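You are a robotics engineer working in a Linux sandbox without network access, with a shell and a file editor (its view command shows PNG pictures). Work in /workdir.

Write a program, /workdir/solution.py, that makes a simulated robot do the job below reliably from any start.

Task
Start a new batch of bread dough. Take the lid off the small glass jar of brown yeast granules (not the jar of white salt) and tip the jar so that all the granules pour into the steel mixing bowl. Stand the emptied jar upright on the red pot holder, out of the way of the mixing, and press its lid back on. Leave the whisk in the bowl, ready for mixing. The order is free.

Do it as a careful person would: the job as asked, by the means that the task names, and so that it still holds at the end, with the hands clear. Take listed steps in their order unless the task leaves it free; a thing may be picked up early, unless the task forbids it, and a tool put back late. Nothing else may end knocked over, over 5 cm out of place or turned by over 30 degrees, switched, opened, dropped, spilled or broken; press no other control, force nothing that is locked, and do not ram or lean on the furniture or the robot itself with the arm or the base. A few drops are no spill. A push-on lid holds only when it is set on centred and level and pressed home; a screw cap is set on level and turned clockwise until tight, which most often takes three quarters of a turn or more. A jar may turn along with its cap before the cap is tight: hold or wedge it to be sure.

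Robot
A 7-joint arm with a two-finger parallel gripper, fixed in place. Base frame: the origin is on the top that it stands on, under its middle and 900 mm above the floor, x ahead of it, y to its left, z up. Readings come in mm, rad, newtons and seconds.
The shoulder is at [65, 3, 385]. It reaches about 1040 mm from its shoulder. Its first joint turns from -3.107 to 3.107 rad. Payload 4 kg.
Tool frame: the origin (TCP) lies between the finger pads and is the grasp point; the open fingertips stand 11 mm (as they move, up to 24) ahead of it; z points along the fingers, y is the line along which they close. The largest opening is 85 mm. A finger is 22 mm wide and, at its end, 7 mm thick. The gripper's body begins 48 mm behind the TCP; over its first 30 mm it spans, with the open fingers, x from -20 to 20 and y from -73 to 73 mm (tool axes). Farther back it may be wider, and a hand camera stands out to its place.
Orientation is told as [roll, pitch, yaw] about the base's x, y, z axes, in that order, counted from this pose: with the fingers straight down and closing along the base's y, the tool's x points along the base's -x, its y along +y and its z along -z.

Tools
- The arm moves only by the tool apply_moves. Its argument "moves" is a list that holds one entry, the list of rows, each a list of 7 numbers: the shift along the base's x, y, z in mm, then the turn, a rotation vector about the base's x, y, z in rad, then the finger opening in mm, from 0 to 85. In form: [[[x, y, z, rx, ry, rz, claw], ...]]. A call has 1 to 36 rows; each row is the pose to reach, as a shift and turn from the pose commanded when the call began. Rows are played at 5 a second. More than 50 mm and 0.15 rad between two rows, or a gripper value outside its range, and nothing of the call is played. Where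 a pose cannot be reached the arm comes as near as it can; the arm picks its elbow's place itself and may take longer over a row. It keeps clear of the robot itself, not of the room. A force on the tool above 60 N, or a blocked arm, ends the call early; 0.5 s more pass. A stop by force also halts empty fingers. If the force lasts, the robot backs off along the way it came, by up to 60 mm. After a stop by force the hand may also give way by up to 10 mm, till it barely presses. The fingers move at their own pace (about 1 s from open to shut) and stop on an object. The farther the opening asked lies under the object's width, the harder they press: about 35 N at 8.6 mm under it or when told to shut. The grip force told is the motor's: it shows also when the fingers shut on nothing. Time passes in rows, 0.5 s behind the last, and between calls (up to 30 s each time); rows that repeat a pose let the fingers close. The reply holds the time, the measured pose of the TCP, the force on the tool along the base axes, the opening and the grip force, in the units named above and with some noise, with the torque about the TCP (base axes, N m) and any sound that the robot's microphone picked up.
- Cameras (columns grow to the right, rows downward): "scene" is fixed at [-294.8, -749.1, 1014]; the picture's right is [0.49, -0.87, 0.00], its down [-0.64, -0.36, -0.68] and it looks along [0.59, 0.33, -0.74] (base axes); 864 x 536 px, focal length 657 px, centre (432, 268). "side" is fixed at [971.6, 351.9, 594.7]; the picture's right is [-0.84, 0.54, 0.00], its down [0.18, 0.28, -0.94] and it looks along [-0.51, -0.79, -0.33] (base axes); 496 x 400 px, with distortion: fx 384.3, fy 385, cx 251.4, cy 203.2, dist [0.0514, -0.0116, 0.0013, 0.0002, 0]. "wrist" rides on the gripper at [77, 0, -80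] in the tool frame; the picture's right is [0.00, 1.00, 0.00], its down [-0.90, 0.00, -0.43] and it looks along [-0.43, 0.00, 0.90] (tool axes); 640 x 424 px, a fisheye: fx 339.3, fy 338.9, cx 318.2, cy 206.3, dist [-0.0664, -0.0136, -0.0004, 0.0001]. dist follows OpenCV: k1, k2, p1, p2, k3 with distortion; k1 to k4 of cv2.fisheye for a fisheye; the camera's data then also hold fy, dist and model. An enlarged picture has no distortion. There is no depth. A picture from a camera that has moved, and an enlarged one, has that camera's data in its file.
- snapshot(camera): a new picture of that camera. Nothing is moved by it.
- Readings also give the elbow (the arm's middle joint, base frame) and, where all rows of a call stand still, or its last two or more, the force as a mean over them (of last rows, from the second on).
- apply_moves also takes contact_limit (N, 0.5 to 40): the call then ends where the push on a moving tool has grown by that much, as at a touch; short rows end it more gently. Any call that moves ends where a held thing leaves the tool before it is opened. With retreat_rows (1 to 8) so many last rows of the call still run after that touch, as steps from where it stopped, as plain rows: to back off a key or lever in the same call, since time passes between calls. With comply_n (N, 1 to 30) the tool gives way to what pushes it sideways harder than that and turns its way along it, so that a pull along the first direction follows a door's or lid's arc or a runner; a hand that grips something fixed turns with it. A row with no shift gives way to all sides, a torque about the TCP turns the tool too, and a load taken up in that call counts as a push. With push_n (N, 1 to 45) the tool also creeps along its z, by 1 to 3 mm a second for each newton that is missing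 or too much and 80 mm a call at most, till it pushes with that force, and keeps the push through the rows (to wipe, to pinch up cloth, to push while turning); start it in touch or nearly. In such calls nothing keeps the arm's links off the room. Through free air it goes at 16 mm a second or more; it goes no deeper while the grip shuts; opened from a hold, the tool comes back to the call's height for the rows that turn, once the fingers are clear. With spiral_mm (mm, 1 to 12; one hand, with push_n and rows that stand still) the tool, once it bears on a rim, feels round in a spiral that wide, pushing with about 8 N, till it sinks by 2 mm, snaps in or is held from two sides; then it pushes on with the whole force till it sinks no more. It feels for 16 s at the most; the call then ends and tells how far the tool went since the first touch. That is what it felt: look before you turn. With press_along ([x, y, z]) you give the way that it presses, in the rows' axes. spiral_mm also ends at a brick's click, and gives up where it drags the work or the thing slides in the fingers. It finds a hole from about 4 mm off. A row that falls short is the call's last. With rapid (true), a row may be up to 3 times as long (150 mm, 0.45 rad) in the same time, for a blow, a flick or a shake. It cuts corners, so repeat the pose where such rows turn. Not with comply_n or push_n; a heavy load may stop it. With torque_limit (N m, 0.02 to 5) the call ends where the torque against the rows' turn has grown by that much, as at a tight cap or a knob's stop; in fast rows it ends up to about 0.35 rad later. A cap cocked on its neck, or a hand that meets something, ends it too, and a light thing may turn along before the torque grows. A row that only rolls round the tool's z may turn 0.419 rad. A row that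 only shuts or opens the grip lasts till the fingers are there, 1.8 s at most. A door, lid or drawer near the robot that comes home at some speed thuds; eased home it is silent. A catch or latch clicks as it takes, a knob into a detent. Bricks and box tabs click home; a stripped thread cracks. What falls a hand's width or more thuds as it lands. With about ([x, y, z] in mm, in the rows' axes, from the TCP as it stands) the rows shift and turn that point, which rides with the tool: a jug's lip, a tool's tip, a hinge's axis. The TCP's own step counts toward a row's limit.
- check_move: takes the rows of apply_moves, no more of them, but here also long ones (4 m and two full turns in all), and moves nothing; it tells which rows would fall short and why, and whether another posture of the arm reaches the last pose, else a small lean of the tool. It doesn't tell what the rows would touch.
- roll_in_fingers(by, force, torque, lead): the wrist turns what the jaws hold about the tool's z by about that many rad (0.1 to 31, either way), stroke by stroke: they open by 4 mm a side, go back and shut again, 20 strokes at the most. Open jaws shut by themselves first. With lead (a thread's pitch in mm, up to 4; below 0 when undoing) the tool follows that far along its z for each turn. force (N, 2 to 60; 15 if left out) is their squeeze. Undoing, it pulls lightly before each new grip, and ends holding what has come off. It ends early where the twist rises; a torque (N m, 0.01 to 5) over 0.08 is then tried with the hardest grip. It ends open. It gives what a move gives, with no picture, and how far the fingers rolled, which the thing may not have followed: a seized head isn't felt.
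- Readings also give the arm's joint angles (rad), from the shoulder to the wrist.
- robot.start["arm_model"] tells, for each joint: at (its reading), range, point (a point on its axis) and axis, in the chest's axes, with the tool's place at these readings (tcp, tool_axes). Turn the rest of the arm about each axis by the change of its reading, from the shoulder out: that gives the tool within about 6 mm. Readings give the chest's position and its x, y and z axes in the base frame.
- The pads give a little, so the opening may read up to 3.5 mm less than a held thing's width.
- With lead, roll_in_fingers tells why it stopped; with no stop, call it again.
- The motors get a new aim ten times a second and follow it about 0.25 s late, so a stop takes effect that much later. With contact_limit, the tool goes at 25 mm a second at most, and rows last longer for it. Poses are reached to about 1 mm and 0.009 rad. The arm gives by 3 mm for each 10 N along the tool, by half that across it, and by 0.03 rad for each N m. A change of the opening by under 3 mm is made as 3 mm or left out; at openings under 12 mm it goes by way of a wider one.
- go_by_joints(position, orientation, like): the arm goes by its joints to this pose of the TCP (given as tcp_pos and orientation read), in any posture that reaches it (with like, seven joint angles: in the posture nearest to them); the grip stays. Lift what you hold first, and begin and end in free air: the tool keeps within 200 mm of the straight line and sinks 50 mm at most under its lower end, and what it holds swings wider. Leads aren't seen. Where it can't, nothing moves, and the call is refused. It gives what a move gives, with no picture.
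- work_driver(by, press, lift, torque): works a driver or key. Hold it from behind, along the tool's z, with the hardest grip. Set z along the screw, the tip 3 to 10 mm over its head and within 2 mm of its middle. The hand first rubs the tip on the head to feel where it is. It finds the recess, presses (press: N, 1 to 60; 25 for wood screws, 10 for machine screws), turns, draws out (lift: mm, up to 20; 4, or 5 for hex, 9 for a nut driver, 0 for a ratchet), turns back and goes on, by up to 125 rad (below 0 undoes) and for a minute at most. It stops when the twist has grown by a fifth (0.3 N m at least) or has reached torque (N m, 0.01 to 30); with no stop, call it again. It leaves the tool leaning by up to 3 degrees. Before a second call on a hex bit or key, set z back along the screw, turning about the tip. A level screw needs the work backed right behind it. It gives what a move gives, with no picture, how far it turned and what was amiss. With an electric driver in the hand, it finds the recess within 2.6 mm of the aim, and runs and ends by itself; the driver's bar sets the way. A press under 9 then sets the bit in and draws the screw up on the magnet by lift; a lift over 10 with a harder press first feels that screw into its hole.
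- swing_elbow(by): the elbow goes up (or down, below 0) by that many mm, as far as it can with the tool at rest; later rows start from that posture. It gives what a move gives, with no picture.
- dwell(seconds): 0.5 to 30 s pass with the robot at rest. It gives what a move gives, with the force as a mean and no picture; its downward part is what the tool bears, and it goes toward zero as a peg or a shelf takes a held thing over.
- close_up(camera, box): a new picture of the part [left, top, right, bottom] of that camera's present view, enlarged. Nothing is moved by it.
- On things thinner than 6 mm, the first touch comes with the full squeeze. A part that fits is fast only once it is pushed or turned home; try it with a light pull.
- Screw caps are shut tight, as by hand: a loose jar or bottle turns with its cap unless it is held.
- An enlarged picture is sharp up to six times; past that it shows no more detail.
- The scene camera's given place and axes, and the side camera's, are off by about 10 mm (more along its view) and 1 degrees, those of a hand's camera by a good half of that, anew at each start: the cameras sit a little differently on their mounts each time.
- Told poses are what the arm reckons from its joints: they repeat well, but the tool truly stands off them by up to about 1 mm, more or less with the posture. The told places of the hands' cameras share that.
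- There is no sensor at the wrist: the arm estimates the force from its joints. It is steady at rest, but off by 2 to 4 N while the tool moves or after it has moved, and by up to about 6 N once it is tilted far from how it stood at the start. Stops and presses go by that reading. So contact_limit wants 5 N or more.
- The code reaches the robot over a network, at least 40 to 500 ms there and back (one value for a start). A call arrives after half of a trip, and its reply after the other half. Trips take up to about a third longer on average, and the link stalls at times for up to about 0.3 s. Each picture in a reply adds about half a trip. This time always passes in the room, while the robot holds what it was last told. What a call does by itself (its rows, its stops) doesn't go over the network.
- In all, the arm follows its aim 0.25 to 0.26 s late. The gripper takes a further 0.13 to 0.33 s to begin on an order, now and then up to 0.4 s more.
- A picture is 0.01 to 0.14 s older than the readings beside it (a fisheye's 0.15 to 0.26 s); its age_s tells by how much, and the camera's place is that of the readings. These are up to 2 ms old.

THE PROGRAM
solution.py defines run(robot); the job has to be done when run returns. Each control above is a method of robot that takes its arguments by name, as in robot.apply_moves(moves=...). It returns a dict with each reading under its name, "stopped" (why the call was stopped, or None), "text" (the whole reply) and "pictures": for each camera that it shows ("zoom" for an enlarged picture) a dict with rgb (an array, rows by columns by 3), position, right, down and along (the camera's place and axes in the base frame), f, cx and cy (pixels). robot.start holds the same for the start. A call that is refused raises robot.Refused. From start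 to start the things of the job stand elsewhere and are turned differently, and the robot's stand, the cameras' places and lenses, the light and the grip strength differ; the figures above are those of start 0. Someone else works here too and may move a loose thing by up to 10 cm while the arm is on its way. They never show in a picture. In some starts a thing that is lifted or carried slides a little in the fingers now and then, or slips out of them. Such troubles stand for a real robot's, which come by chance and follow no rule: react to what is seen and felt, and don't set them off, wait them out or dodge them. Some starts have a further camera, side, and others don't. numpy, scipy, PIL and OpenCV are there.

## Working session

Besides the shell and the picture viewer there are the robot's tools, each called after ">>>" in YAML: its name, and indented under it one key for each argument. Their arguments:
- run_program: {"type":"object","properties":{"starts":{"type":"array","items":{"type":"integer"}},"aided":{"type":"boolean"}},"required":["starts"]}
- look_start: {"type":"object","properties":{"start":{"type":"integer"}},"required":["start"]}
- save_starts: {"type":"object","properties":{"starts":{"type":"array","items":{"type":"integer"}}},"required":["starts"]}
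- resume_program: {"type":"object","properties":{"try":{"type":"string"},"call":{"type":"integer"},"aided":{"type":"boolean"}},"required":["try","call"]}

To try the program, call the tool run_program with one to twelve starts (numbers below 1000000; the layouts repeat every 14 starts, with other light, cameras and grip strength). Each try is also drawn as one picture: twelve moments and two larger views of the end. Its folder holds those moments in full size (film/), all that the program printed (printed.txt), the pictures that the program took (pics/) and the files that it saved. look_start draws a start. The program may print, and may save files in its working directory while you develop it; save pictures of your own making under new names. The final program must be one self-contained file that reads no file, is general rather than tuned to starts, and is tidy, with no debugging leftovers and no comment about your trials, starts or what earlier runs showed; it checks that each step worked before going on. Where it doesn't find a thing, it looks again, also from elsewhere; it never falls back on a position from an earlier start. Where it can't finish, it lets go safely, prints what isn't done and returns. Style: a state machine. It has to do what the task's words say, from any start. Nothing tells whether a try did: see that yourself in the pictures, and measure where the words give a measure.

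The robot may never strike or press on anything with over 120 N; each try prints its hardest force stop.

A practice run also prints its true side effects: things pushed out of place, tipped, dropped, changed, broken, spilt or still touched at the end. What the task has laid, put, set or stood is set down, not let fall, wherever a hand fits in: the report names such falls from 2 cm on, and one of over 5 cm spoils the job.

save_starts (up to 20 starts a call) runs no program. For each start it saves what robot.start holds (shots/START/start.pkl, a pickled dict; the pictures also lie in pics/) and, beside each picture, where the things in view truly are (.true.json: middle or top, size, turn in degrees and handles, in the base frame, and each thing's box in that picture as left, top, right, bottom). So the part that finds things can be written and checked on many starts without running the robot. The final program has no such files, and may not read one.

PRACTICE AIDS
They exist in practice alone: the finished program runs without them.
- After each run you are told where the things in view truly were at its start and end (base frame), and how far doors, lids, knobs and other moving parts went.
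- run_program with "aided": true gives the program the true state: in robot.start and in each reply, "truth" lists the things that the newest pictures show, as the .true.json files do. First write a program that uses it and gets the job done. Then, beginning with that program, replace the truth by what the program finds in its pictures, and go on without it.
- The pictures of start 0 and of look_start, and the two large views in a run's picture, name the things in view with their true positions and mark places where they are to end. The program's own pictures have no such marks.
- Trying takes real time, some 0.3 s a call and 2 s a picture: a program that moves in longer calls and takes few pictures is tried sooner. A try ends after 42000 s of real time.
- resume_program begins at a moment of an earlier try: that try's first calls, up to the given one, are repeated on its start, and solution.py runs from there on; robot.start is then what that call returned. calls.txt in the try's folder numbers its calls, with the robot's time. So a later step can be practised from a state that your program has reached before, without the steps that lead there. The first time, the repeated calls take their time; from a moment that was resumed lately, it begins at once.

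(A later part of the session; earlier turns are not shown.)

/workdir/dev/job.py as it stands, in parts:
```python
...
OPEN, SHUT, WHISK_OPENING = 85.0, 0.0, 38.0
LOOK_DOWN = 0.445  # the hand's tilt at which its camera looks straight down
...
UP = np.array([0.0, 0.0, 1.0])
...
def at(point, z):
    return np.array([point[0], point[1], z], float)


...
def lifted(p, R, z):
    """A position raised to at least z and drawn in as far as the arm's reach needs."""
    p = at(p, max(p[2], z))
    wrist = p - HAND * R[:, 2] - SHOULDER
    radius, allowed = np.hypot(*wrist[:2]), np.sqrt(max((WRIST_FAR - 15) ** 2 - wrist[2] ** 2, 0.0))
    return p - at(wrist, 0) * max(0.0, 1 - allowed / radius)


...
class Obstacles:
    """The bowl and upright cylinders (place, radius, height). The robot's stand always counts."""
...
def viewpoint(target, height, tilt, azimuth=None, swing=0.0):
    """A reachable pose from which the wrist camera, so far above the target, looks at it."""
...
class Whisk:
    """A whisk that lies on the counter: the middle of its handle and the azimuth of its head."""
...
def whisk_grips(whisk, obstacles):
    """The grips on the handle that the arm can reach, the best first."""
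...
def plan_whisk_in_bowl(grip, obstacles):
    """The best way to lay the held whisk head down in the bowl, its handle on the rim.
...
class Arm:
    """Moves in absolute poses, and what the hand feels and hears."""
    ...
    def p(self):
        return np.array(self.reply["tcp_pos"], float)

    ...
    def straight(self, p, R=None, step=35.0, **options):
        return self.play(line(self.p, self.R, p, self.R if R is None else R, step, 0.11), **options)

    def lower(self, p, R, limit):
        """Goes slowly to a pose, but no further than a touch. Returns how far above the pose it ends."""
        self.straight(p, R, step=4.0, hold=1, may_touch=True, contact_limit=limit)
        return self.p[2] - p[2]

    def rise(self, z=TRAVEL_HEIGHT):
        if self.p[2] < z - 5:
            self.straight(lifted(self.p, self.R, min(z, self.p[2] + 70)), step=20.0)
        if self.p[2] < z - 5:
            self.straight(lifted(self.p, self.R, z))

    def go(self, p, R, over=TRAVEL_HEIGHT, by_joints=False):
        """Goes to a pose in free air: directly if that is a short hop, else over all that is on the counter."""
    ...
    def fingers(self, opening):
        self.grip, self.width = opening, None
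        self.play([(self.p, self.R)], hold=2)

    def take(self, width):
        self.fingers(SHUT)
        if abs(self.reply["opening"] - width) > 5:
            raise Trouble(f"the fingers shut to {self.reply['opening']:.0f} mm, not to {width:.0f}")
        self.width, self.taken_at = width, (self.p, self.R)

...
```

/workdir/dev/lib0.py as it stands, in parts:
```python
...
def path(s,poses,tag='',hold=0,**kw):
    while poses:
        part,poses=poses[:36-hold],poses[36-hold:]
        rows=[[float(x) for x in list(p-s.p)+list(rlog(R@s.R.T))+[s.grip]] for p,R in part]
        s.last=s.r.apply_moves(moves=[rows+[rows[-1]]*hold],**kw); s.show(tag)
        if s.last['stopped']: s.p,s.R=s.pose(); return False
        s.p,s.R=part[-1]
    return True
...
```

View /tmp/v/a.png

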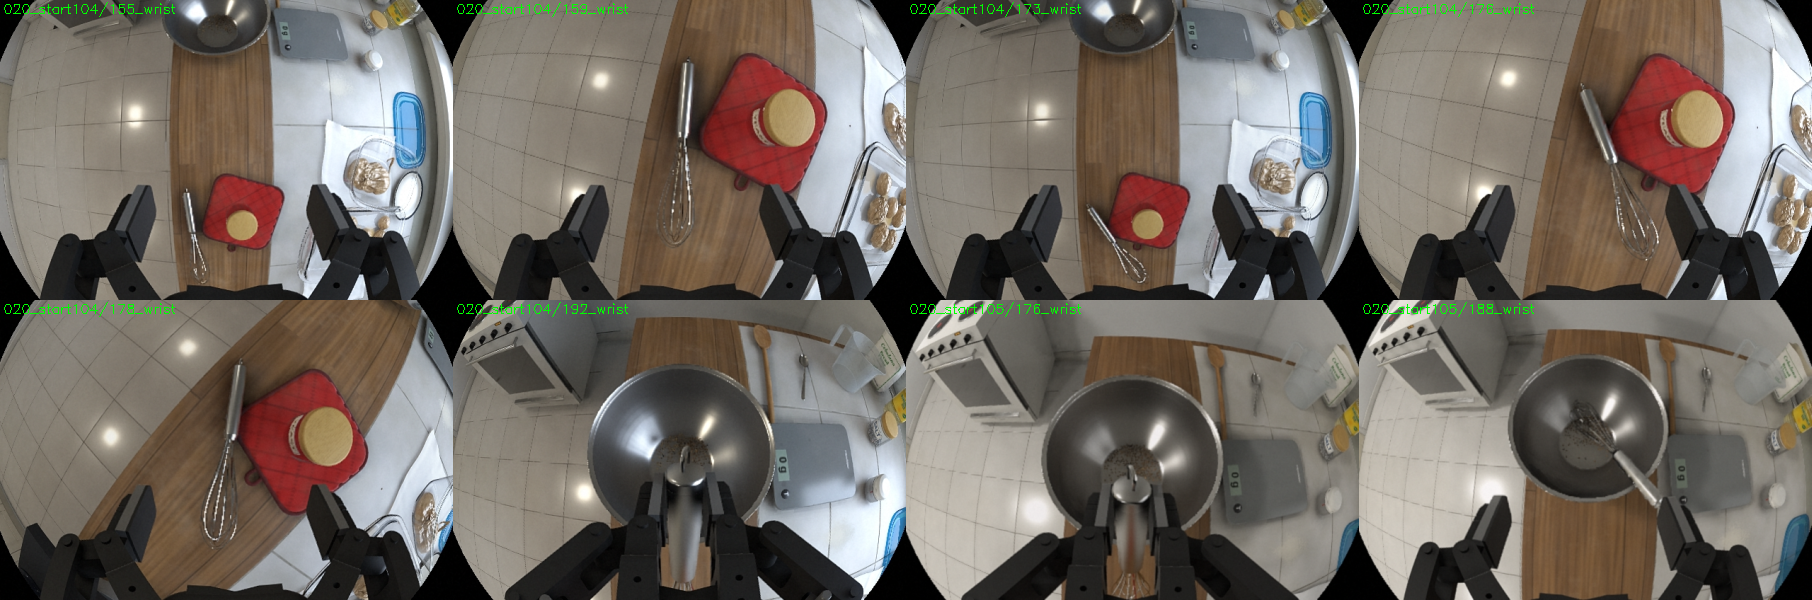

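```bash
cd /workdir; sed -n '130,142p' runs/020_start104/calls.txt | tr '\n' ';'; cat > solution.py <<'E'
import sys
sys.path.insert(0,'/workdir/dev')
from job import *
np.set_printoptions(precision=1,suppress=True,linewidth=170)
def run(robot):
    a=Arm(robot)
    def w(tag):
        r=robot.snapshot(camera='wrist'); t=[t for t in r['truth'] if t['name']=='whisk']; print(tag,a.reply['t'],a.p,t and (t[0]['handles'],t[0]['yaw']),a.reply['opening']); return t and t[0]
    t=w('start'); wh=Whisk(np.array(t['handles'][0]),np.radians(t['yaw'])); ob=Obstacles(np.array([1043,25,125.]),((np.array([539,-30,0]),37,102),))
    g=max([(g.merit+p[0],g) for g in whisk_grips(wh,ob) if (p:=plan_whisk_in_bowl(g,ob))],key=lambda x:x[0])[1]
    a.go(lifted(g.p,g.R,160),g.R,by_joints=True); w('160')
    a.fingers(WHISK_OPENING); a.straight(g.p+70*UP,g.R,step=25.); w('70'); a.straight(g.p+30*UP,g.R,step=15.,hold=2); w('30')
    a.lower(g.p,g.R,8); w('0'); a.fingers(0); w('shut')
E
```

```text
130 223.9 s snapshot;131 228.4 s go_by_joints;132 230.0 s apply_moves;133 232.2 s apply_moves;134 233.3 s apply_moves;135 234.9 s apply_moves;136 237.3 s apply_moves;137 239.3 s apply_moves;138 240.7 s apply_moves;139 242.1 s apply_moves;140 244.4 s apply_moves;141 247.4 s apply_moves;142 247.5 s snapshot;
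```

>>> resume_program:
  try: "runs/020_start104"
  call: 130
  aided: true

```text
start 104: the program ran to its end; ended at 240 s after 13 calls; force stops 0; side effects: whisk is still touched; picture: runs/022_start104/film.png
truly, at the start (base frame, mm): dried yeast jar middle [750.0, 0.0, 37.0], turned 180.0 degrees; steel mixing bowl middle [1043.0, 25.0, 63.0], turned -173.0 degrees; pot holder middle [530.0, -35.0, 6.0], turned 74.0 degrees; whisk middle [795.0, -230.0, 27.0], turned 180.0 degrees; dough ball middle [431.0, -347.0, 28.0]
truly, at the end (base frame, mm): dried yeast jar middle [539.0, -30.0, 48.0], turned -144.0 degrees; steel mixing bowl middle [1043.0, 25.0, 63.0], turned -173.0 degrees; pot holder middle [530.0, -35.0, 6.0], turned 74.0 degrees; whisk middle [443.0, 90.0, 27.0], turned -174.0 degrees; lid middle [539.0, -31.0, 88.0], turned 172.0 degrees; middle bench cupboard drawer middle [500.0, -100.0, -121.0], slid to 0.0 (shut 0.0, open 475.0); dried dough crumb middle [582.0, -216.0, 1.0], turned -161.0 degrees
truly, parts that move: kitchen scale tare button slides from 0 (shut) to 2 (open) mm: -0 at the start, -0 to -0 on the way, -0 at the end; middle bench cupboard drawer slides from 0 (shut) to 475 (open) mm: 0 at the start, 0 to 0 on the way, 0 at the end; top left bench unit drawer slides from 0 (shut) to 475 (open) mm: 0 at the start, 0 to 0 on the way, 0 at the end; dial turns from 0 (shut) to 355 (open) degrees: 0 at the start, 0 to 0 on the way, 0 at the end
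start 223.9 [446.5  83.8 242.3] ([[551.0, 100.0, 14.0]], -174.0) 85.2
160 230.1 [588.5 104.1 160.3] ([[551.0, 100.0, 14.0]], -174.0) 85.2
70 233.6 [587.9 104.   96.7] ([[522.0, 107.0, 14.0]], -174.0) 38.4
30 235.3 [588.4 104.1  57.5] ([[522.0, 107.0, 14.0]], -174.0) 38.4
0 237.8 [588.5 103.6  27.2] ([[522.0, 107.0, 14.0]], -174.0) 38.4
shut 239.9 [588.4 103.6  27.5] ([[522.0, 97.0, 14.0]], -174.0) 2.8
```

```bash
cd /workdir; cat > solution.py <<'E'
import sys
sys.path.insert(0,'/workdir/dev')
from job import *
np.set_printoptions(precision=1,suppress=True,linewidth=170)
def run(robot):
    a=Arm(robot)
    def w(tag):
        r=robot.snapshot(camera='scene'); T={t['name']:t for t in r['truth']}; t=T['whisk']; b=T['steel mixing bowl']
        print(tag,a.reply['t'],a.p,'H',a.R.T@(t['handles'][0]-a.p),'C',a.R.T@(t['centre']-a.p),b['centre'],b['tilt'],a.reply['opening'],a.reply['gripper_force']); return T
    T=w('start'); t=T['whisk']; wh=Whisk(np.array(t['handles'][0]),np.radians(t['yaw'])); ob=Obstacles(at(T['steel mixing bowl']['centre'],125),((np.array([450,16,0]),37,102),))
    m,g,pl=max([(g.merit+p[0],g,p) for g in whisk_grips(wh,ob) if (p:=plan_whisk_in_bowl(g,ob))],key=lambda x:x[0])
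    a.go(lifted(g.p,g.R,160),g.R,by_joints=True)
    a.fingers(WHISK_OPENING); a.straight(g.p+70*UP,g.R,step=25.); a.straight(g.p+30*UP,g.R,step=15.,hold=2); robot.snapshot(camera='wrist')
    a.lower(g.p,g.R,8); a.take(21); w('shut'); robot.snapshot(camera='wrist'); a.rise(260); w('up'); robot.snapshot(camera='wrist')
    a.go(*viewpoint(ob.bowl,290,LOOK_DOWN)); w('look'); robot.snapshot(camera='wrist')
    _,p,R,_,_=pl
    a.go(lifted(p,R,p[2]+150),R,over=p[2]+150); w('over')
    for z in (110,60,30,15,0): a.straight(p+z*UP,R,step=15.); w(z)
    robot.snapshot(camera='wrist'); robot.snapshot(camera='side'); a.fingers(WHISK_OPENING); w('open'); a.straight(a.p+10*UP-40*R[:,2],step=10.); w('back'); a.rise(300); w('rise')
E
```

```text
(no output)
```

>>> resume_program:
  try: "runs/020_start105"
  call: 130
  aided: true

```text
start 105: the program ran to its end; ended at 319 s after 41 calls; force stops 0; side effects: none; picture: runs/023_start105/film.png
truly, at the start (base frame, mm): dried yeast jar middle [750.0, 0.0, 37.0], turned 180.0 degrees; steel mixing bowl middle [1053.0, 31.0, 63.0], turned -83.0 degrees; pot holder middle [449.0, 15.0, 6.0], turned 78.0 degrees; whisk middle [795.0, -230.0, 27.0], turned 180.0 degrees
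truly, at the end (base frame, mm): dried yeast jar middle [450.0, 16.0, 48.0], turned -127.0 degrees; steel mixing bowl middle [1076.0, 39.0, 63.0], turned -100.0 degrees; pot holder middle [449.0, 15.0, 6.0], turned 78.0 degrees; whisk middle [1048.0, -3.0, 100.0], turned 56.0 degrees; kitchen scale tare button middle [986.0, -167.0, 19.0], slid to -0.0 (shut 0.0, open 2.0); kitchen scale middle [1045.0, -250.0, 9.0], turned -177.0 degrees; dial middle [975.0, -445.0, 48.0], turned to 0.0 degrees (shut 0.0, open 355.0)
truly, parts that move: kitchen scale tare button slides from 0 (shut) to 2 (open) mm: -0 at the start, -0 to -0 on the way, -0 at the end; middle bench cupboard drawer slides from 0 (shut) to 475 (open) mm: 0 at the start, 0 to 0 on the way, 0 at the end; top left bench unit drawer slides from 0 (shut) to 475 (open) mm: 0 at the start, 0 to 0 on the way, 0 at the end; dial turns from 0 (shut) to 355 (open) degrees: 0 at the start, 0 to 0 on the way, 0 at the end
start 261.2 [654.2  21.1 242.8] H [-117.7  -44.6  197.3] C [-55.7   5.4 212.6] [1053.0, 31.0, 63.0] 0 85.2 0.1
shut 280.3 [600.5  89.7  27.9] H [-34.5  -0.8  25.6] C [-113.9    0.2   37.3] [1053.0, 31.0, 63.0] 0 20.7 37.9
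up 284.6 [600.   90.2 260.9] H [-34.5  -0.2  25.7] C [-114.2    0.    38.6] [1053.0, 31.0, 63.0] 0 20.7 38.0
look 295.3 [939.3  27.8 303.9] H [-36.3   0.7  25.3] C [-117.     1.2   37.1] [1053.0, 31.0, 63.0] 0 20.7 38.2
over 300.6 [963.6 -95.5 318.9] H [-37.2   2.3  16.1] C [-117.3    4.9    8.6] [1076.0, 39.0, 63.0] 0 20.7 37.8
110 302.5 [964.4 -94.5 279.1] H [-36.1   3.   16.3] C [-117.2    4.9    8.8] [1076.0, 39.0, 63.0] 0 20.7 37.8
60 304.5 [963.3 -94.9 227.6] H [-36.3   2.6  16. ] C [-117.3    4.4    8.4] [1076.0, 39.0, 63.0] 0 20.7 37.7
30 306.1 [964.6 -95.2 198.4] H [-35.6   2.8  15.7] C [-117.3    5.     8.7] [1076.0, 39.0, 63.0] 0 20.7 38.5
15 307.9 [963.8 -94.9 184.1] H [-36.2   2.   16. ] C [-116.4    4.3    8.7] [1076.0, 39.0, 63.0] 0 20.7 37.9
0 309.4 [963.2 -94.6 168.7] H [-36.2   2.8  16. ] C [-116.6    4.3    9.1] [1075.0, 38.0, 64.0] 2 20.7 38.2
open 312.6 [963.2 -94.8 168.6] H [-54.1  -9.2  29.4] C [-130.6  -19.9   53.6] [1076.0, 39.0, 63.0] 0 38.4 0.1
back 315.2 [935.5 -76.5 199.6] H [-58.3  -1.9  74. ] C [-134.8  -12.6   98.2] [1076.0, 39.0, 63.0] 0 38.4 0.1
rise 318.1 [935.2 -75.9 300. ] H [-99.8  70.4 129. ] C [-176.2   59.2  153.3] [1076.0, 39.0, 63.0] 0 38.4 0.1
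```

```bash
cd /workdir; ls; ls dev dev/parts; cat dev/build.sh; cat dev/parts/1_model.py
```

```text
dev
pics
runs
shots
solution.py
start0
dev:
__pycache__
aided.py
build.sh
job.py
kin0.py
lib0.py
mont.py
motion.py
parts
plan0.py
tr.py

dev/parts:
1_model.py
2_vision.py
3_planning.py
4_job.py
#!/bin/sh
cd /workdir/dev; { cat parts/1_model.py; echo; echo; cat parts/2_vision.py parts/3_planning.py parts/4_job.py; } > job.py; python3 -c "import job"
"""Start a batch of bread dough: yeast into the bowl, jar closed on the pot holder, whisk in the bowl.

The program is a state machine (class Job). Each state looks for its thing just before it handles it,
and checks its result before it names the next state. Lengths are in mm, angles in rad, all in the
base frame unless a comment says otherwise.
"""
from collections import Counter
from dataclasses import dataclass

import cv2
import numpy as np
from scipy.optimize import least_squares
from scipy.spatial.transform import Rotation

# The things of the job
JAR_RADIUS, JAR_HEIGHT = 34.3, 74.0
LID_RADIUS, LID_HEIGHT, LID_FLANGE = 35.0, 26.0, 16.0
CLOSED_HEIGHT = JAR_HEIGHT + LID_FLANGE
PAD_HEIGHT, PAD_SIDE = 12.0, 182.0
BOWL_RADIUS, BOWL_HEIGHT = 125.0, 125.0
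BOWL_SPHERE_RADIUS, BOWL_SPHERE_HEIGHT = 121.0, 110.0
HANDLE_RADIUS, HANDLE_HALF, HANDLE_HEIGHT = 10.5, 60.0, 14.0
HEAD_AT, HEAD_RADIUS, WHISK_RISE = 195.0, 28.0, 0.065

# The robot
SHOULDER = np.array([60.0, 0.0, 385.0])
UPPER_ARM, FOREARM, HAND = 420.8, 314.3, 309.5
WRIST_NEAR, WRIST_FAR, WRIST_BEND = 250.0, 733.0, 2.04
SHOULDER_MOMENT = 3.55  # kg m that the shoulder carries without sagging
STAND = np.array([[-100.0, -155.0, 0.0], [118.0, 200.0, 110.0]])
CAMERA = np.array([77.0, 0.0, -80.0])  # tool frame
OPEN, SHUT, WHISK_OPENING = 85.0, 0.0, 38.0
LOOK_DOWN = 0.445  # the hand's tilt at which its camera looks straight down
SIDE_GRIP = np.radians(60)
TRAVEL_HEIGHT = 235.0

UP = np.array([0.0, 0.0, 1.0])
ZERO_POSE = np.diag([-1.0, 1.0, -1.0])


class Trouble(Exception):
    """A step did not work. The message says what was seen or felt."""


# ---------------------------------------------------------------- geometry

def turn(vector):
    return Rotation.from_rotvec(vector).as_matrix()


def turn_between(R_from, R_to):
    return Rotation.from_matrix(R_to @ R_from.T).as_rotvec()


def wrap(angle):
    return (angle + np.pi) % (2 * np.pi) - np.pi


def heading(azimuth):
    return np.stack([np.cos(azimuth), np.sin(azimuth), np.zeros_like(azimuth, float)], -1)


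def at(point, z):
    return np.array([point[0], point[1], z], float)


def apart(a, b):
    """Horizontal distance."""
    return np.hypot(a[..., 0] - b[..., 0], a[..., 1] - b[..., 1])


def polar(point):
    """Distance and azimuth from the arm's first axis."""
    return apart(point, SHOULDER), np.arctan2(point[..., 1] - SHOULDER[1], point[..., 0] - SHOULDER[0])


def hand_axes(azimuth, tilt, roll=0.0):
    """Tool axes with the fingers tilted from straight down toward an azimuth and the camera on top."""
    return turn([0, 0, azimuth]) @ turn([0, -tilt, 0]) @ np.diag([1.0, -1.0, -1.0]) @ turn([0, 0, roll])


def tip_drop(R, opening):
    """How far the lowest corner of the fingertips lies under the TCP."""
    ahead = np.interp(opening, [0, 40, 70, 85], [24, 23.5, 19, 11])
    return -ahead * R[2, 2] + 11 * abs(R[2, 0]) + (opening / 2 + 7) * abs(R[2, 1])


def line(p0, R0, p1, R1, step, angle):
    spin = turn_between(R0, R1)
    n = max(1, int(np.ceil(max(np.linalg.norm(p1 - p0) / step, np.linalg.norm(spin) / angle))))
    return [(p0 + (p1 - p0) * i / n, turn(spin * i / n) @ R0) for i in range(1, n + 1)]


def arc(p0, R0, p1, R1, step, angle):
    """A path on which the wrist goes round the first axis, so that it stays within reach."""
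    (r0, a0), (r1, a1) = polar(p0 - HAND * R0[:, 2]), polar(p1 - HAND * R1[:, 2])
    start = turn(-a0 * UP) @ R0
    spin = turn_between(start, turn(-a1 * UP) @ R1)

    def pose(t):
        azimuth = a0 + t * wrap(a1 - a0)
        R = turn(azimuth * UP) @ turn(t * spin) @ start
        return at(SHOULDER + (r0 + t * (r1 - r0)) * heading(azimuth) + HAND * R[:, 2], p0[2] + t * (p1[2] - p0[2])), R

    samples = [pose(t) for t in np.linspace(0, 1, 21)]
    pace = max(max(np.linalg.norm(q - p) / step, np.linalg.norm(turn_between(R, S)) / angle)
               for (p, R), (q, S) in zip(samples, samples[1:]))
    return [pose(t) for t in np.linspace(0, 1, int(20 * pace) + 2)[1:]]


# ---------------------------------------------------------------- what the arm can do

def elbow_up(p, R):
    """First, second and fourth joint with the elbow on top, and the span from shoulder to wrist."""
    wrist = p - HAND * R[..., 2] - SHOULDER
    radius = np.hypot(wrist[..., 0], wrist[..., 1])
    span = np.hypot(radius, wrist[..., 2])
    d = np.clip(span, 120.0, UPPER_ARM + FOREARM - 0.1)
    q1 = np.arctan2(wrist[..., 1], wrist[..., 0])
    q2 = np.arctan2(radius, wrist[..., 2]) - np.arccos((UPPER_ARM**2 + d * d - FOREARM**2) / (2 * UPPER_ARM * d))
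    q4 = np.pi - np.arccos((UPPER_ARM**2 + FOREARM**2 - d * d) / (2 * UPPER_ARM * FOREARM))
    return q1, q2, q4, span


def posture(p, R):
    """Seven joint angles for a pose, with the elbow on top and the wrist least twisted."""
    q1, q2, q4, _ = elbow_up(p, R)
    rest = (turn([0, 0, q1]) @ turn([0, q2 + q4, 0])).T @ R @ np.diag([-1.0, -1.0, 1.0])
    a, b, c = np.arctan2(rest[1, 2], rest[0, 2]), np.arccos(np.clip(rest[2, 2], -1, 1)), np.arctan2(rest[2, 1], -rest[2, 0])
    both = [np.array([q1, q2, 0, q4, -a, b, -c]), np.array([q1, q2, 0, q4, wrap(np.pi - a), -b, wrap(np.pi - c)])]
    return min(both, key=lambda q: abs(q[4]) + 0.6 * abs(q[6]))


def reach_margin(p, R, load=0.1):
    """About how many mm a pose lies within the arm's reach, the wrist's range and the shoulder's strength."""
    q1, q2, q4, span = elbow_up(p, R)
    fingers, outward = R[..., 2], heading(q1)
    forearm = np.sin(q2 + q4)[..., None] * outward + np.cos(q2 + q4)[..., None] * UP
    bend = np.arccos(np.clip((forearm * fingers).sum(-1), -1, 1))
    moment = ((2.19 + 0.42 * load) * np.sin(q2) + (1.01 + 0.31 * load) * np.sin(q2 + q4)
              + (0.36 + 0.31 * load) * (fingers * outward).sum(-1))
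    off_axis = polar(p - HAND * fingers)[0] - 230
    return np.min([WRIST_FAR - span, span - WRIST_NEAR, off_axis, 200 * (WRIST_BEND - bend),
                   240 * (SHOULDER_MOMENT - moment)], 0)


def lifted(p, R, z):
    """A position raised to at least z and drawn in as far as the arm's reach needs."""
    p = at(p, max(p[2], z))
    wrist = p - HAND * R[:, 2] - SHOULDER
    radius, allowed = np.hypot(*wrist[:2]), np.sqrt(max((WRIST_FAR - 15) ** 2 - wrist[2] ** 2, 0.0))
    return p - at(wrist, 0) * max(0.0, 1 - allowed / radius)


def hand_spheres(opening):
    """Spheres (x, y, z, radius in the tool frame) that cover the fingers, the hand, its cameras and the wrist."""
    h = opening / 2
    fingers = [(h + 4, 10, 12), (h + 7, -12, 14), (0.55 * h + 29, -42, 20), (0.3 * h + 35, -66, 21)]
    spheres = [(0, side * y, z, r) for y, z, r in fingers for side in (1, -1)]
    spheres += [(0, 0, -85, 42), (0, 0, -120, 42)] + [(0, 0, -z, 48) for z in (160, 200, 240, 280, 310)]
    spheres += [(82, 0, -90, 24), (55, 0, -110, 15), (58, 25, -167, 28), (58, -25, -167, 28),
                (-45, 0, -98, 22), (-45, 0, -125, 22)]
    return np.array(spheres, float)


@dataclass
class Obstacles:
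    """The bowl and upright cylinders (place, radius, height). The robot's stand always counts."""
    bowl: np.ndarray
    posts: tuple = ()

    def gap(self, p, R, spheres):
        """The least gap between the spheres of a hand at one or many poses and the obstacles."""
        centres = p[..., None, :] + np.einsum("...ij,kj->...ki", R, spheres[:, :3])
        rho, z = apart(centres, self.bowl), centres[..., 2]
        gaps = [np.hypot(rho - BOWL_RADIUS, z - (BOWL_HEIGHT - 4)) - 5,
                np.where(z < BOWL_HEIGHT, np.abs(np.hypot(rho, z - BOWL_SPHERE_HEIGHT) - BOWL_SPHERE_RADIUS), np.inf),
                np.linalg.norm(centres - np.clip(centres, *STAND), axis=-1),
                np.where(spheres[:, 2] < -50, z, np.inf)]
        gaps += [np.hypot(np.maximum(apart(centres, place) - radius, 0), np.maximum(z - height, 0))
                 for place, radius, height in self.posts]
        return (np.min(gaps, 0) - spheres[:, 3]).min(-1)
```

```bash
cd /workdir; cat dev/parts/2_vision.py; cat dev/parts/3_planning.py
```

```text
# ---------------------------------------------------------------- pictures

@dataclass
class Sighting:
    place: np.ndarray
    azimuth: float = 0.0


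class View:
    """A picture and its camera. A hand camera's mount error (shift, turn in the tool frame) is taken out."""

    def __init__(self, picture, tool=np.eye(3), mount=np.zeros(6)):
        self.picture, self.tool = picture, tool
        self.origin = np.array(picture["position"], float) + tool @ mount[:3]
        self.axes = turn(tool @ mount[3:]) @ np.column_stack([picture[k] for k in ("right", "down", "along")])

    def pixels(self, points):
        picture = self.picture
        x, y, z = np.moveaxis((points - self.origin) @ self.axes, -1, 0)
        if picture.get("model") == "fisheye":
            off_axis = np.hypot(x, y) + 1e-9
            theta = np.minimum(np.arctan2(off_axis, z), 1.4)
            scale = theta * np.polyval([*picture["dist"][::-1], 1], theta**2) / off_axis
        else:
            scale = 1 / np.maximum(z, 1e-3)
        return picture["cx"] + picture["f"] * x * scale, picture["cy"] + picture.get("fy", picture["f"]) * y * scale

    def sample(self, points):
        """Colours at an array of points, and where the picture shows them."""
        rgb = np.asarray(self.picture["rgb"])
        u, v = (np.clip(c, -10, 5000).astype(np.float32) for c in self.pixels(points))
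        seen = (u > 1) & (v > 1) & (u < rgb.shape[1] - 2) & (v < rgb.shape[0] - 2)
        if self.picture.get("model") == "fisheye":
            seen &= np.hypot(u - self.picture["cx"], v - self.picture["cy"]) < 0.93 * self.picture["f"]
        return cv2.remap(rgb.astype(np.float32), u, v, cv2.INTER_LINEAR, borderMode=cv2.BORDER_REPLICATE), seen

    def box(self, point, half):
        """The part of the picture round a point, for a close-up."""
        u, v = self.pixels(point)
        size = half * self.picture["f"] / np.linalg.norm(point - self.origin)
        rows, columns = np.shape(self.picture["rgb"])[:2]
        return [int(max(u - size, 0)), int(max(v - size, 0)), int(min(u + size, columns)), int(min(v + size, rows))]


def grid(centre, half, mm, axes=np.eye(3)):
    """Points of a square on a plane (the first two axes), as rows by columns by 3."""
    steps = mm * np.arange(-round(half / mm), round(half / mm) + 1)
    return centre + steps[None, :, None] * axes[:, 0] + steps[:, None, None] * axes[:, 1]


def blur(image, sigma):
    return cv2.GaussianBlur(image, (0, 0), sigma)


def tint(image):
    """Red against green and green against blue, as logarithms, so that brightness drops out."""
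    logs = np.log(image + 6)
    return np.stack([logs[..., 0] - logs[..., 1], logs[..., 1] - logs[..., 2]], -1)


def find_pad(view, centre, reach): pass
def find_bowl(view, centre, reach): pass
def find_lid(view, centre, reach): pass
def find_closed_jar(view, centre, reach): pass
def find_open_jar(view, centre, reach): pass
def find_whisk(view, centre, reach): pass
def granules_left(view, jar): pass
def whisk_lies_at(view, handle, axes): pass


class FreeWood:
    """Where the counter is bare wood, like that round a given place, and no known thing lies."""
    MM, HALF = 4.0, 440.0

    def __init__(self, view, place, posts):
        self.points = grid(at(place, 0), self.HALF, self.MM)
        image, seen = view.sample(self.points)
        colour = tint(blur(image, 1.0))
        distance = apart(self.points, place)
        usual = np.median(colour[seen & (distance > 45) & (distance < 85)], 0)
        wood = seen & (np.linalg.norm(colour - usual, axis=-1) < 0.5 * np.linalg.norm(usual))
        wood = cv2.medianBlur(wood.astype(np.uint8), 5)
        for centre, radius, _ in posts:
            wood[apart(self.points, centre) < radius] = 0
        wood[[0, -1]] = wood[:, [0, -1]] = 0
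        self.clear = self.MM * cv2.distanceTransform(wood, cv2.DIST_L2, 5)

    def room(self, places):
        """How far the places are from anything that is not bare wood."""
        cell = np.clip(np.rint((places - self.points[0, 0])[:, :2] / self.MM).astype(int), 0, len(self.clear) - 1)
        return self.clear[cell[:, 1], cell[:, 0]]

    def spots(self, room):
        return self.points[::3, ::3][self.clear[::3, ::3] > room]


def fit_mount(measures, lid):
    """The wrist camera's mount error and the misfit (mm), from several sightings of one lid."""
    def misfit(x):
        errors = [x[:3] / 20, x[3:6] / 0.035]
        for view, place in measures:
            true = View(view.picture, view.tool, x[:6])
            errors.append((true.origin + true.axes @ view.axes.T @ (place - view.origin) - [*x[6:], lid[2]]) * [1, 1, 0.3])
        return np.concatenate(errors)

    fit = least_squares(misfit, np.r_[np.zeros(6), lid[:2]], x_scale=[1, 1, 1, 0.005, 0.005, 0.005, 1, 1])
    return fit.x[:6], np.abs(fit.fun[6:]).max()


# ---------------------------------------------------------------- planning

def viewpoint(target, height, tilt, azimuth=None, swing=0.0):
    """A reachable pose from which the wrist camera, so far above the target, looks at it."""
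    radial = polar(target)[1]
    azimuths = [] if azimuth is None else [azimuth + swing]
    azimuths += [radial + swing + side * offset for offset in np.arange(0, 2.4, 0.3) for side in (1, -1)]
    for extra in np.arange(0, 0.8, 0.1):
        for a in azimuths:
            R = hand_axes(a, tilt + extra)
            p = target + height * (UP - np.tan(tilt + extra - LOOK_DOWN) * heading(a)) - R @ CAMERA
            if reach_margin(p, R, 0.3) > 20 and abs(wrap(a - radial)) < 2.4 and (extra > 0.5 or a == azimuths[0] or polar(target)[0] < 600):
                return p, R
    raise Trouble("no viewpoint is within reach")


def plan_upright(point, tilt, obstacles, near=None):
    """The best azimuth for taking or leaving a round thing with the TCP at a point, and its merit."""
    radial = polar(point)[1]
    azimuths = radial + np.radians(np.arange(-130, 131, 10))
    R = np.array([hand_axes(a, tilt) for a in azimuths])
    p = np.tile(point, (len(R), 1))
    reach = np.minimum(reach_margin(p, R, 0.3), reach_margin(p + 110 * UP, R, 0.3))
    gap = np.min([obstacles.gap(p + rise * UP, R, hand_spheres(OPEN)) for rise in (0, 35, 70)], 0)
    merit = np.minimum(reach, 80) / 4 + np.minimum(gap, 30) - 8 * np.abs(azimuths - radial)
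    if near is not None:
        merit -= 3 * np.abs(wrap(near - radial) - (azimuths - radial))
    merit[(reach < 5) | (gap < 4)] = -np.inf
    best = merit.argmax()
    return azimuths[best], merit[best]


def plan_parking(free, jar, tilt, obstacles, near):
    """A free spot for the lid, and the hand's azimuth there."""
    spots = free.spots(LID_RADIUS + 8)
    spots = spots[(apart(spots, jar) > 100) & (polar(spots)[0] > 300) & (polar(spots)[0] < 760)]
    liking = np.minimum(free.room(spots), 65) + np.minimum(apart(spots, jar), 140) / 2 - apart(spots, jar) / 8
    plans = []
    for i in np.argsort(-liking)[:120:3]:
        azimuth, merit = plan_upright(at(spots[i], 33), tilt, obstacles, near)
        plans.append((merit + liking[i], spots[i], azimuth))
    if not plans or not np.isfinite(max(plan[0] for plan in plans)):
        raise Trouble("there is no free spot for the lid")
    return max(plans, key=lambda plan: plan[0])[1:]


def plan_pour(bowl, foot, axes):
    """Poses that roll the jar (its foot and axes given in the tool frame) mouth down over the bowl."""
    azimuth = polar(bowl)[1]
    across = -np.cross(UP, heading(azimuth))
    ring = LID_RADIUS * heading(np.linspace(0, 2 * np.pi, 24, endpoint=False))
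    mouth = foot + (ring + JAR_HEIGHT * UP) @ axes.T
    jar = np.vstack([mouth, foot + ring @ axes.T])
    spheres = np.vstack([hand_spheres(70), np.c_[jar, np.zeros(len(jar))]])
    heights = np.arange(330.0, 60.0, -2.0)
    for short in range(0, 90, 4):
        poses = []
        for roll in np.radians(np.arange(0, 166, 3)):
            R = hand_axes(azimuth, np.interp(roll, [0, 1.2], [SIDE_GRIP, np.radians(80)]), roll)
            rim = mouth @ R.T
            weights = np.exp((rim @ across) / 40 - (rim[:, 2] - rim[:, 2].min()) / 4)
            lip = weights @ rim / weights.sum()
            p = at(bowl + (15 - short) * heading(azimuth) - 20 * across - lip, 0)
            blocked = Obstacles(bowl).gap(p + heights[:, None] * UP, R, spheres) < 18
            lowest = heights[blocked.argmax() - 1] if blocked.any() else heights[-1]
            poses.append((at(p, max(lowest, 110 - lip[2])), R))
        if min(reach_margin(p, R, 0.3) for p, R in poses) > 0:
            return poses
    raise Trouble("the bowl is out of reach")


@dataclass
class Whisk:
    """A whisk that lies on the counter: the middle of its handle and the azimuth of its head."""
    handle: np.ndarray
    azimuth: float

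    @property
    def axes(self):
        return turn(self.azimuth * UP) @ turn([0, -WHISK_RISE, 0])

    def point(self, along):
        return at(self.handle, HANDLE_HEIGHT) + along * self.axes[:, 0]

    def posts(self):
        return [(self.point(s), 14 if s < 110 else 30, 28 if s < 110 else 56) for s in range(-60, 220, 30)]


@dataclass
class WhiskGrip:
    """A pose that takes the whisk, and where the whisk (handle, axes) then is in the tool frame."""
    p: np.ndarray
    R: np.ndarray
    handle: np.ndarray
    axes: np.ndarray
    merit: float

    def pose_for(self, handle, axes):
        R = axes @ self.axes.T
        return handle - R @ self.handle, R


def whisk_grips(whisk, obstacles):
    """The grips on the handle that the arm can reach, the best first."""
    grips = []
    for along in (-35, -5, 28):
        for tilt in np.radians(np.arange(-45, 46, 9)):
            leaned = []
            for lean in np.radians([0, 8, -8, 14, -14, 20, -20]):
                both = [turn(lean * heading(whisk.azimuth)) @ hand_axes(whisk.azimuth, tilt, roll) for roll in (0, np.pi)]
                R = min(both, key=lambda S: abs(posture(whisk.point(along), S)[6]))
                depth = (tip_drop(R, WHISK_OPENING - 4) + 2 - whisk.point(along)[2]) / -R[2, 2]
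                p = whisk.point(along) - max(depth, 8) * R[:, 2]
                reach = min(reach_margin(p, R), reach_margin(p + 70 * UP, R))
                gap = min(obstacles.gap(p + rise * UP, R, hand_spheres(WHISK_OPENING)) for rise in (0, 35, 70))
                if depth < 20 and reach > 6 and gap > 8:
                    merit = min(reach, 25) / 2 + min(gap, 20) / 2 - 8 * abs(tilt) - 30 * abs(lean) - max(depth - 16, 0)
                    leaned.append(WhiskGrip(p, R, R.T @ (whisk.point(0) - p), R.T @ whisk.axes, merit))
            grips += sorted(leaned, key=lambda grip: -grip.merit)[:1]
    return sorted(grips, key=lambda grip: -grip.merit)


def plan_whisk_in_bowl(grip, obstacles):
    """The best way to lay the held whisk head down in the bowl, its handle on the rim.

    Returns (merit, TCP, tool axes, handle, whisk axes), or None if the hand does not fit or reach.
    """
    climb, azimuth, roll = (np.radians(a).ravel() for a in np.meshgrid([28, 40, 52], range(0, 360, 10), range(-80, 81, 10)))
    out, height = 84 * np.sin(climb), BOWL_SPHERE_HEIGHT - 84 * np.cos(climb)
    slope = np.arctan2(BOWL_HEIGHT + 15 - height, BOWL_RADIUS - 1 + out)
    axes = Rotation.from_euler("ZYX", np.c_[azimuth, slope, roll]).as_matrix()
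    handle = at(obstacles.bowl, 0) + out[:, None] * heading(azimuth) + height[:, None] * UP - HEAD_AT * axes[:, :, 0]
    p, R = grip.pose_for(handle, axes)
    reach = np.minimum(reach_margin(p, R), reach_margin(p + 110 * UP, R))
    keep = np.flatnonzero((reach > 8) & (R[:, 2, 0] > -0.35))
    if len(keep) == 0:
        return None
    gap = np.min([obstacles.gap(p[keep] + rise * UP - back * R[keep, :, 2], R[keep], hand_spheres(WHISK_OPENING))
                  for rise, back in ((0, 0), (30, 0), (60, 0), (10, 40))], 0)
    merit = np.minimum(reach[keep], 30) / 2 + np.minimum(gap, 20) - 5 * np.abs(roll[keep]) - 16 * climb[keep]
    for i in np.argsort(-merit):
        k = keep[i]
        if gap[i] > 10 and np.abs(posture(p[k], R[k])[[4, 6]]).max() < 2.3:
            return merit[i], p[k], R[k], handle[k], axes[k]
    return None


def plan_whisk_nearer(grip, whisk, free, obstacles):
    """A free place, near enough for an upright grip, on which the held whisk can be laid: (whisk, TCP, axes)."""
    spots = free.spots(20)
    spots = spots[(polar(spots)[0] > 380) & (polar(spots)[0] < 720)]
    best = (-np.inf,)
    for spin in np.radians(np.arange(-130, 131, 10)):
        azimuths = polar(spots)[1] + whisk.azimuth - polar(whisk.handle)[1] + spin
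        room = np.min([free.room(spots + along * heading(azimuths)) - width
                       for along, width in ((-60, 12), (0, 12), (60, 12), (130, 22), (HEAD_AT, HEAD_RADIUS))], 0)
        R = Rotation.from_rotvec((azimuths - whisk.azimuth)[:, None] * UP).as_matrix()
        p, R = spots + np.einsum("nij,j->ni", R, grip.p - at(whisk.handle, 0)), R @ grip.R
        reach = np.minimum(reach_margin(p, R), reach_margin(p + 110 * UP, R))
        reach = np.minimum(reach, 700 - polar(spots - 35 * heading(azimuths))[0])
        gap = np.minimum(obstacles.gap(p, R, hand_spheres(WHISK_OPENING)), apart(spots, obstacles.bowl) - 205)
        merit = np.minimum(room, 25) + np.minimum(reach, 40) / 4 + np.minimum(gap, 30) / 2 - 4 * abs(spin)
        merit[(room < 4) | (reach < 8) | (gap < 10)] = -np.inf
        if len(merit) and merit.max() > best[0]:
            i = merit.argmax()
            best = merit[i], Whisk(spots[i], azimuths[i]), p[i], R[i]
    return best[1:] or None
```

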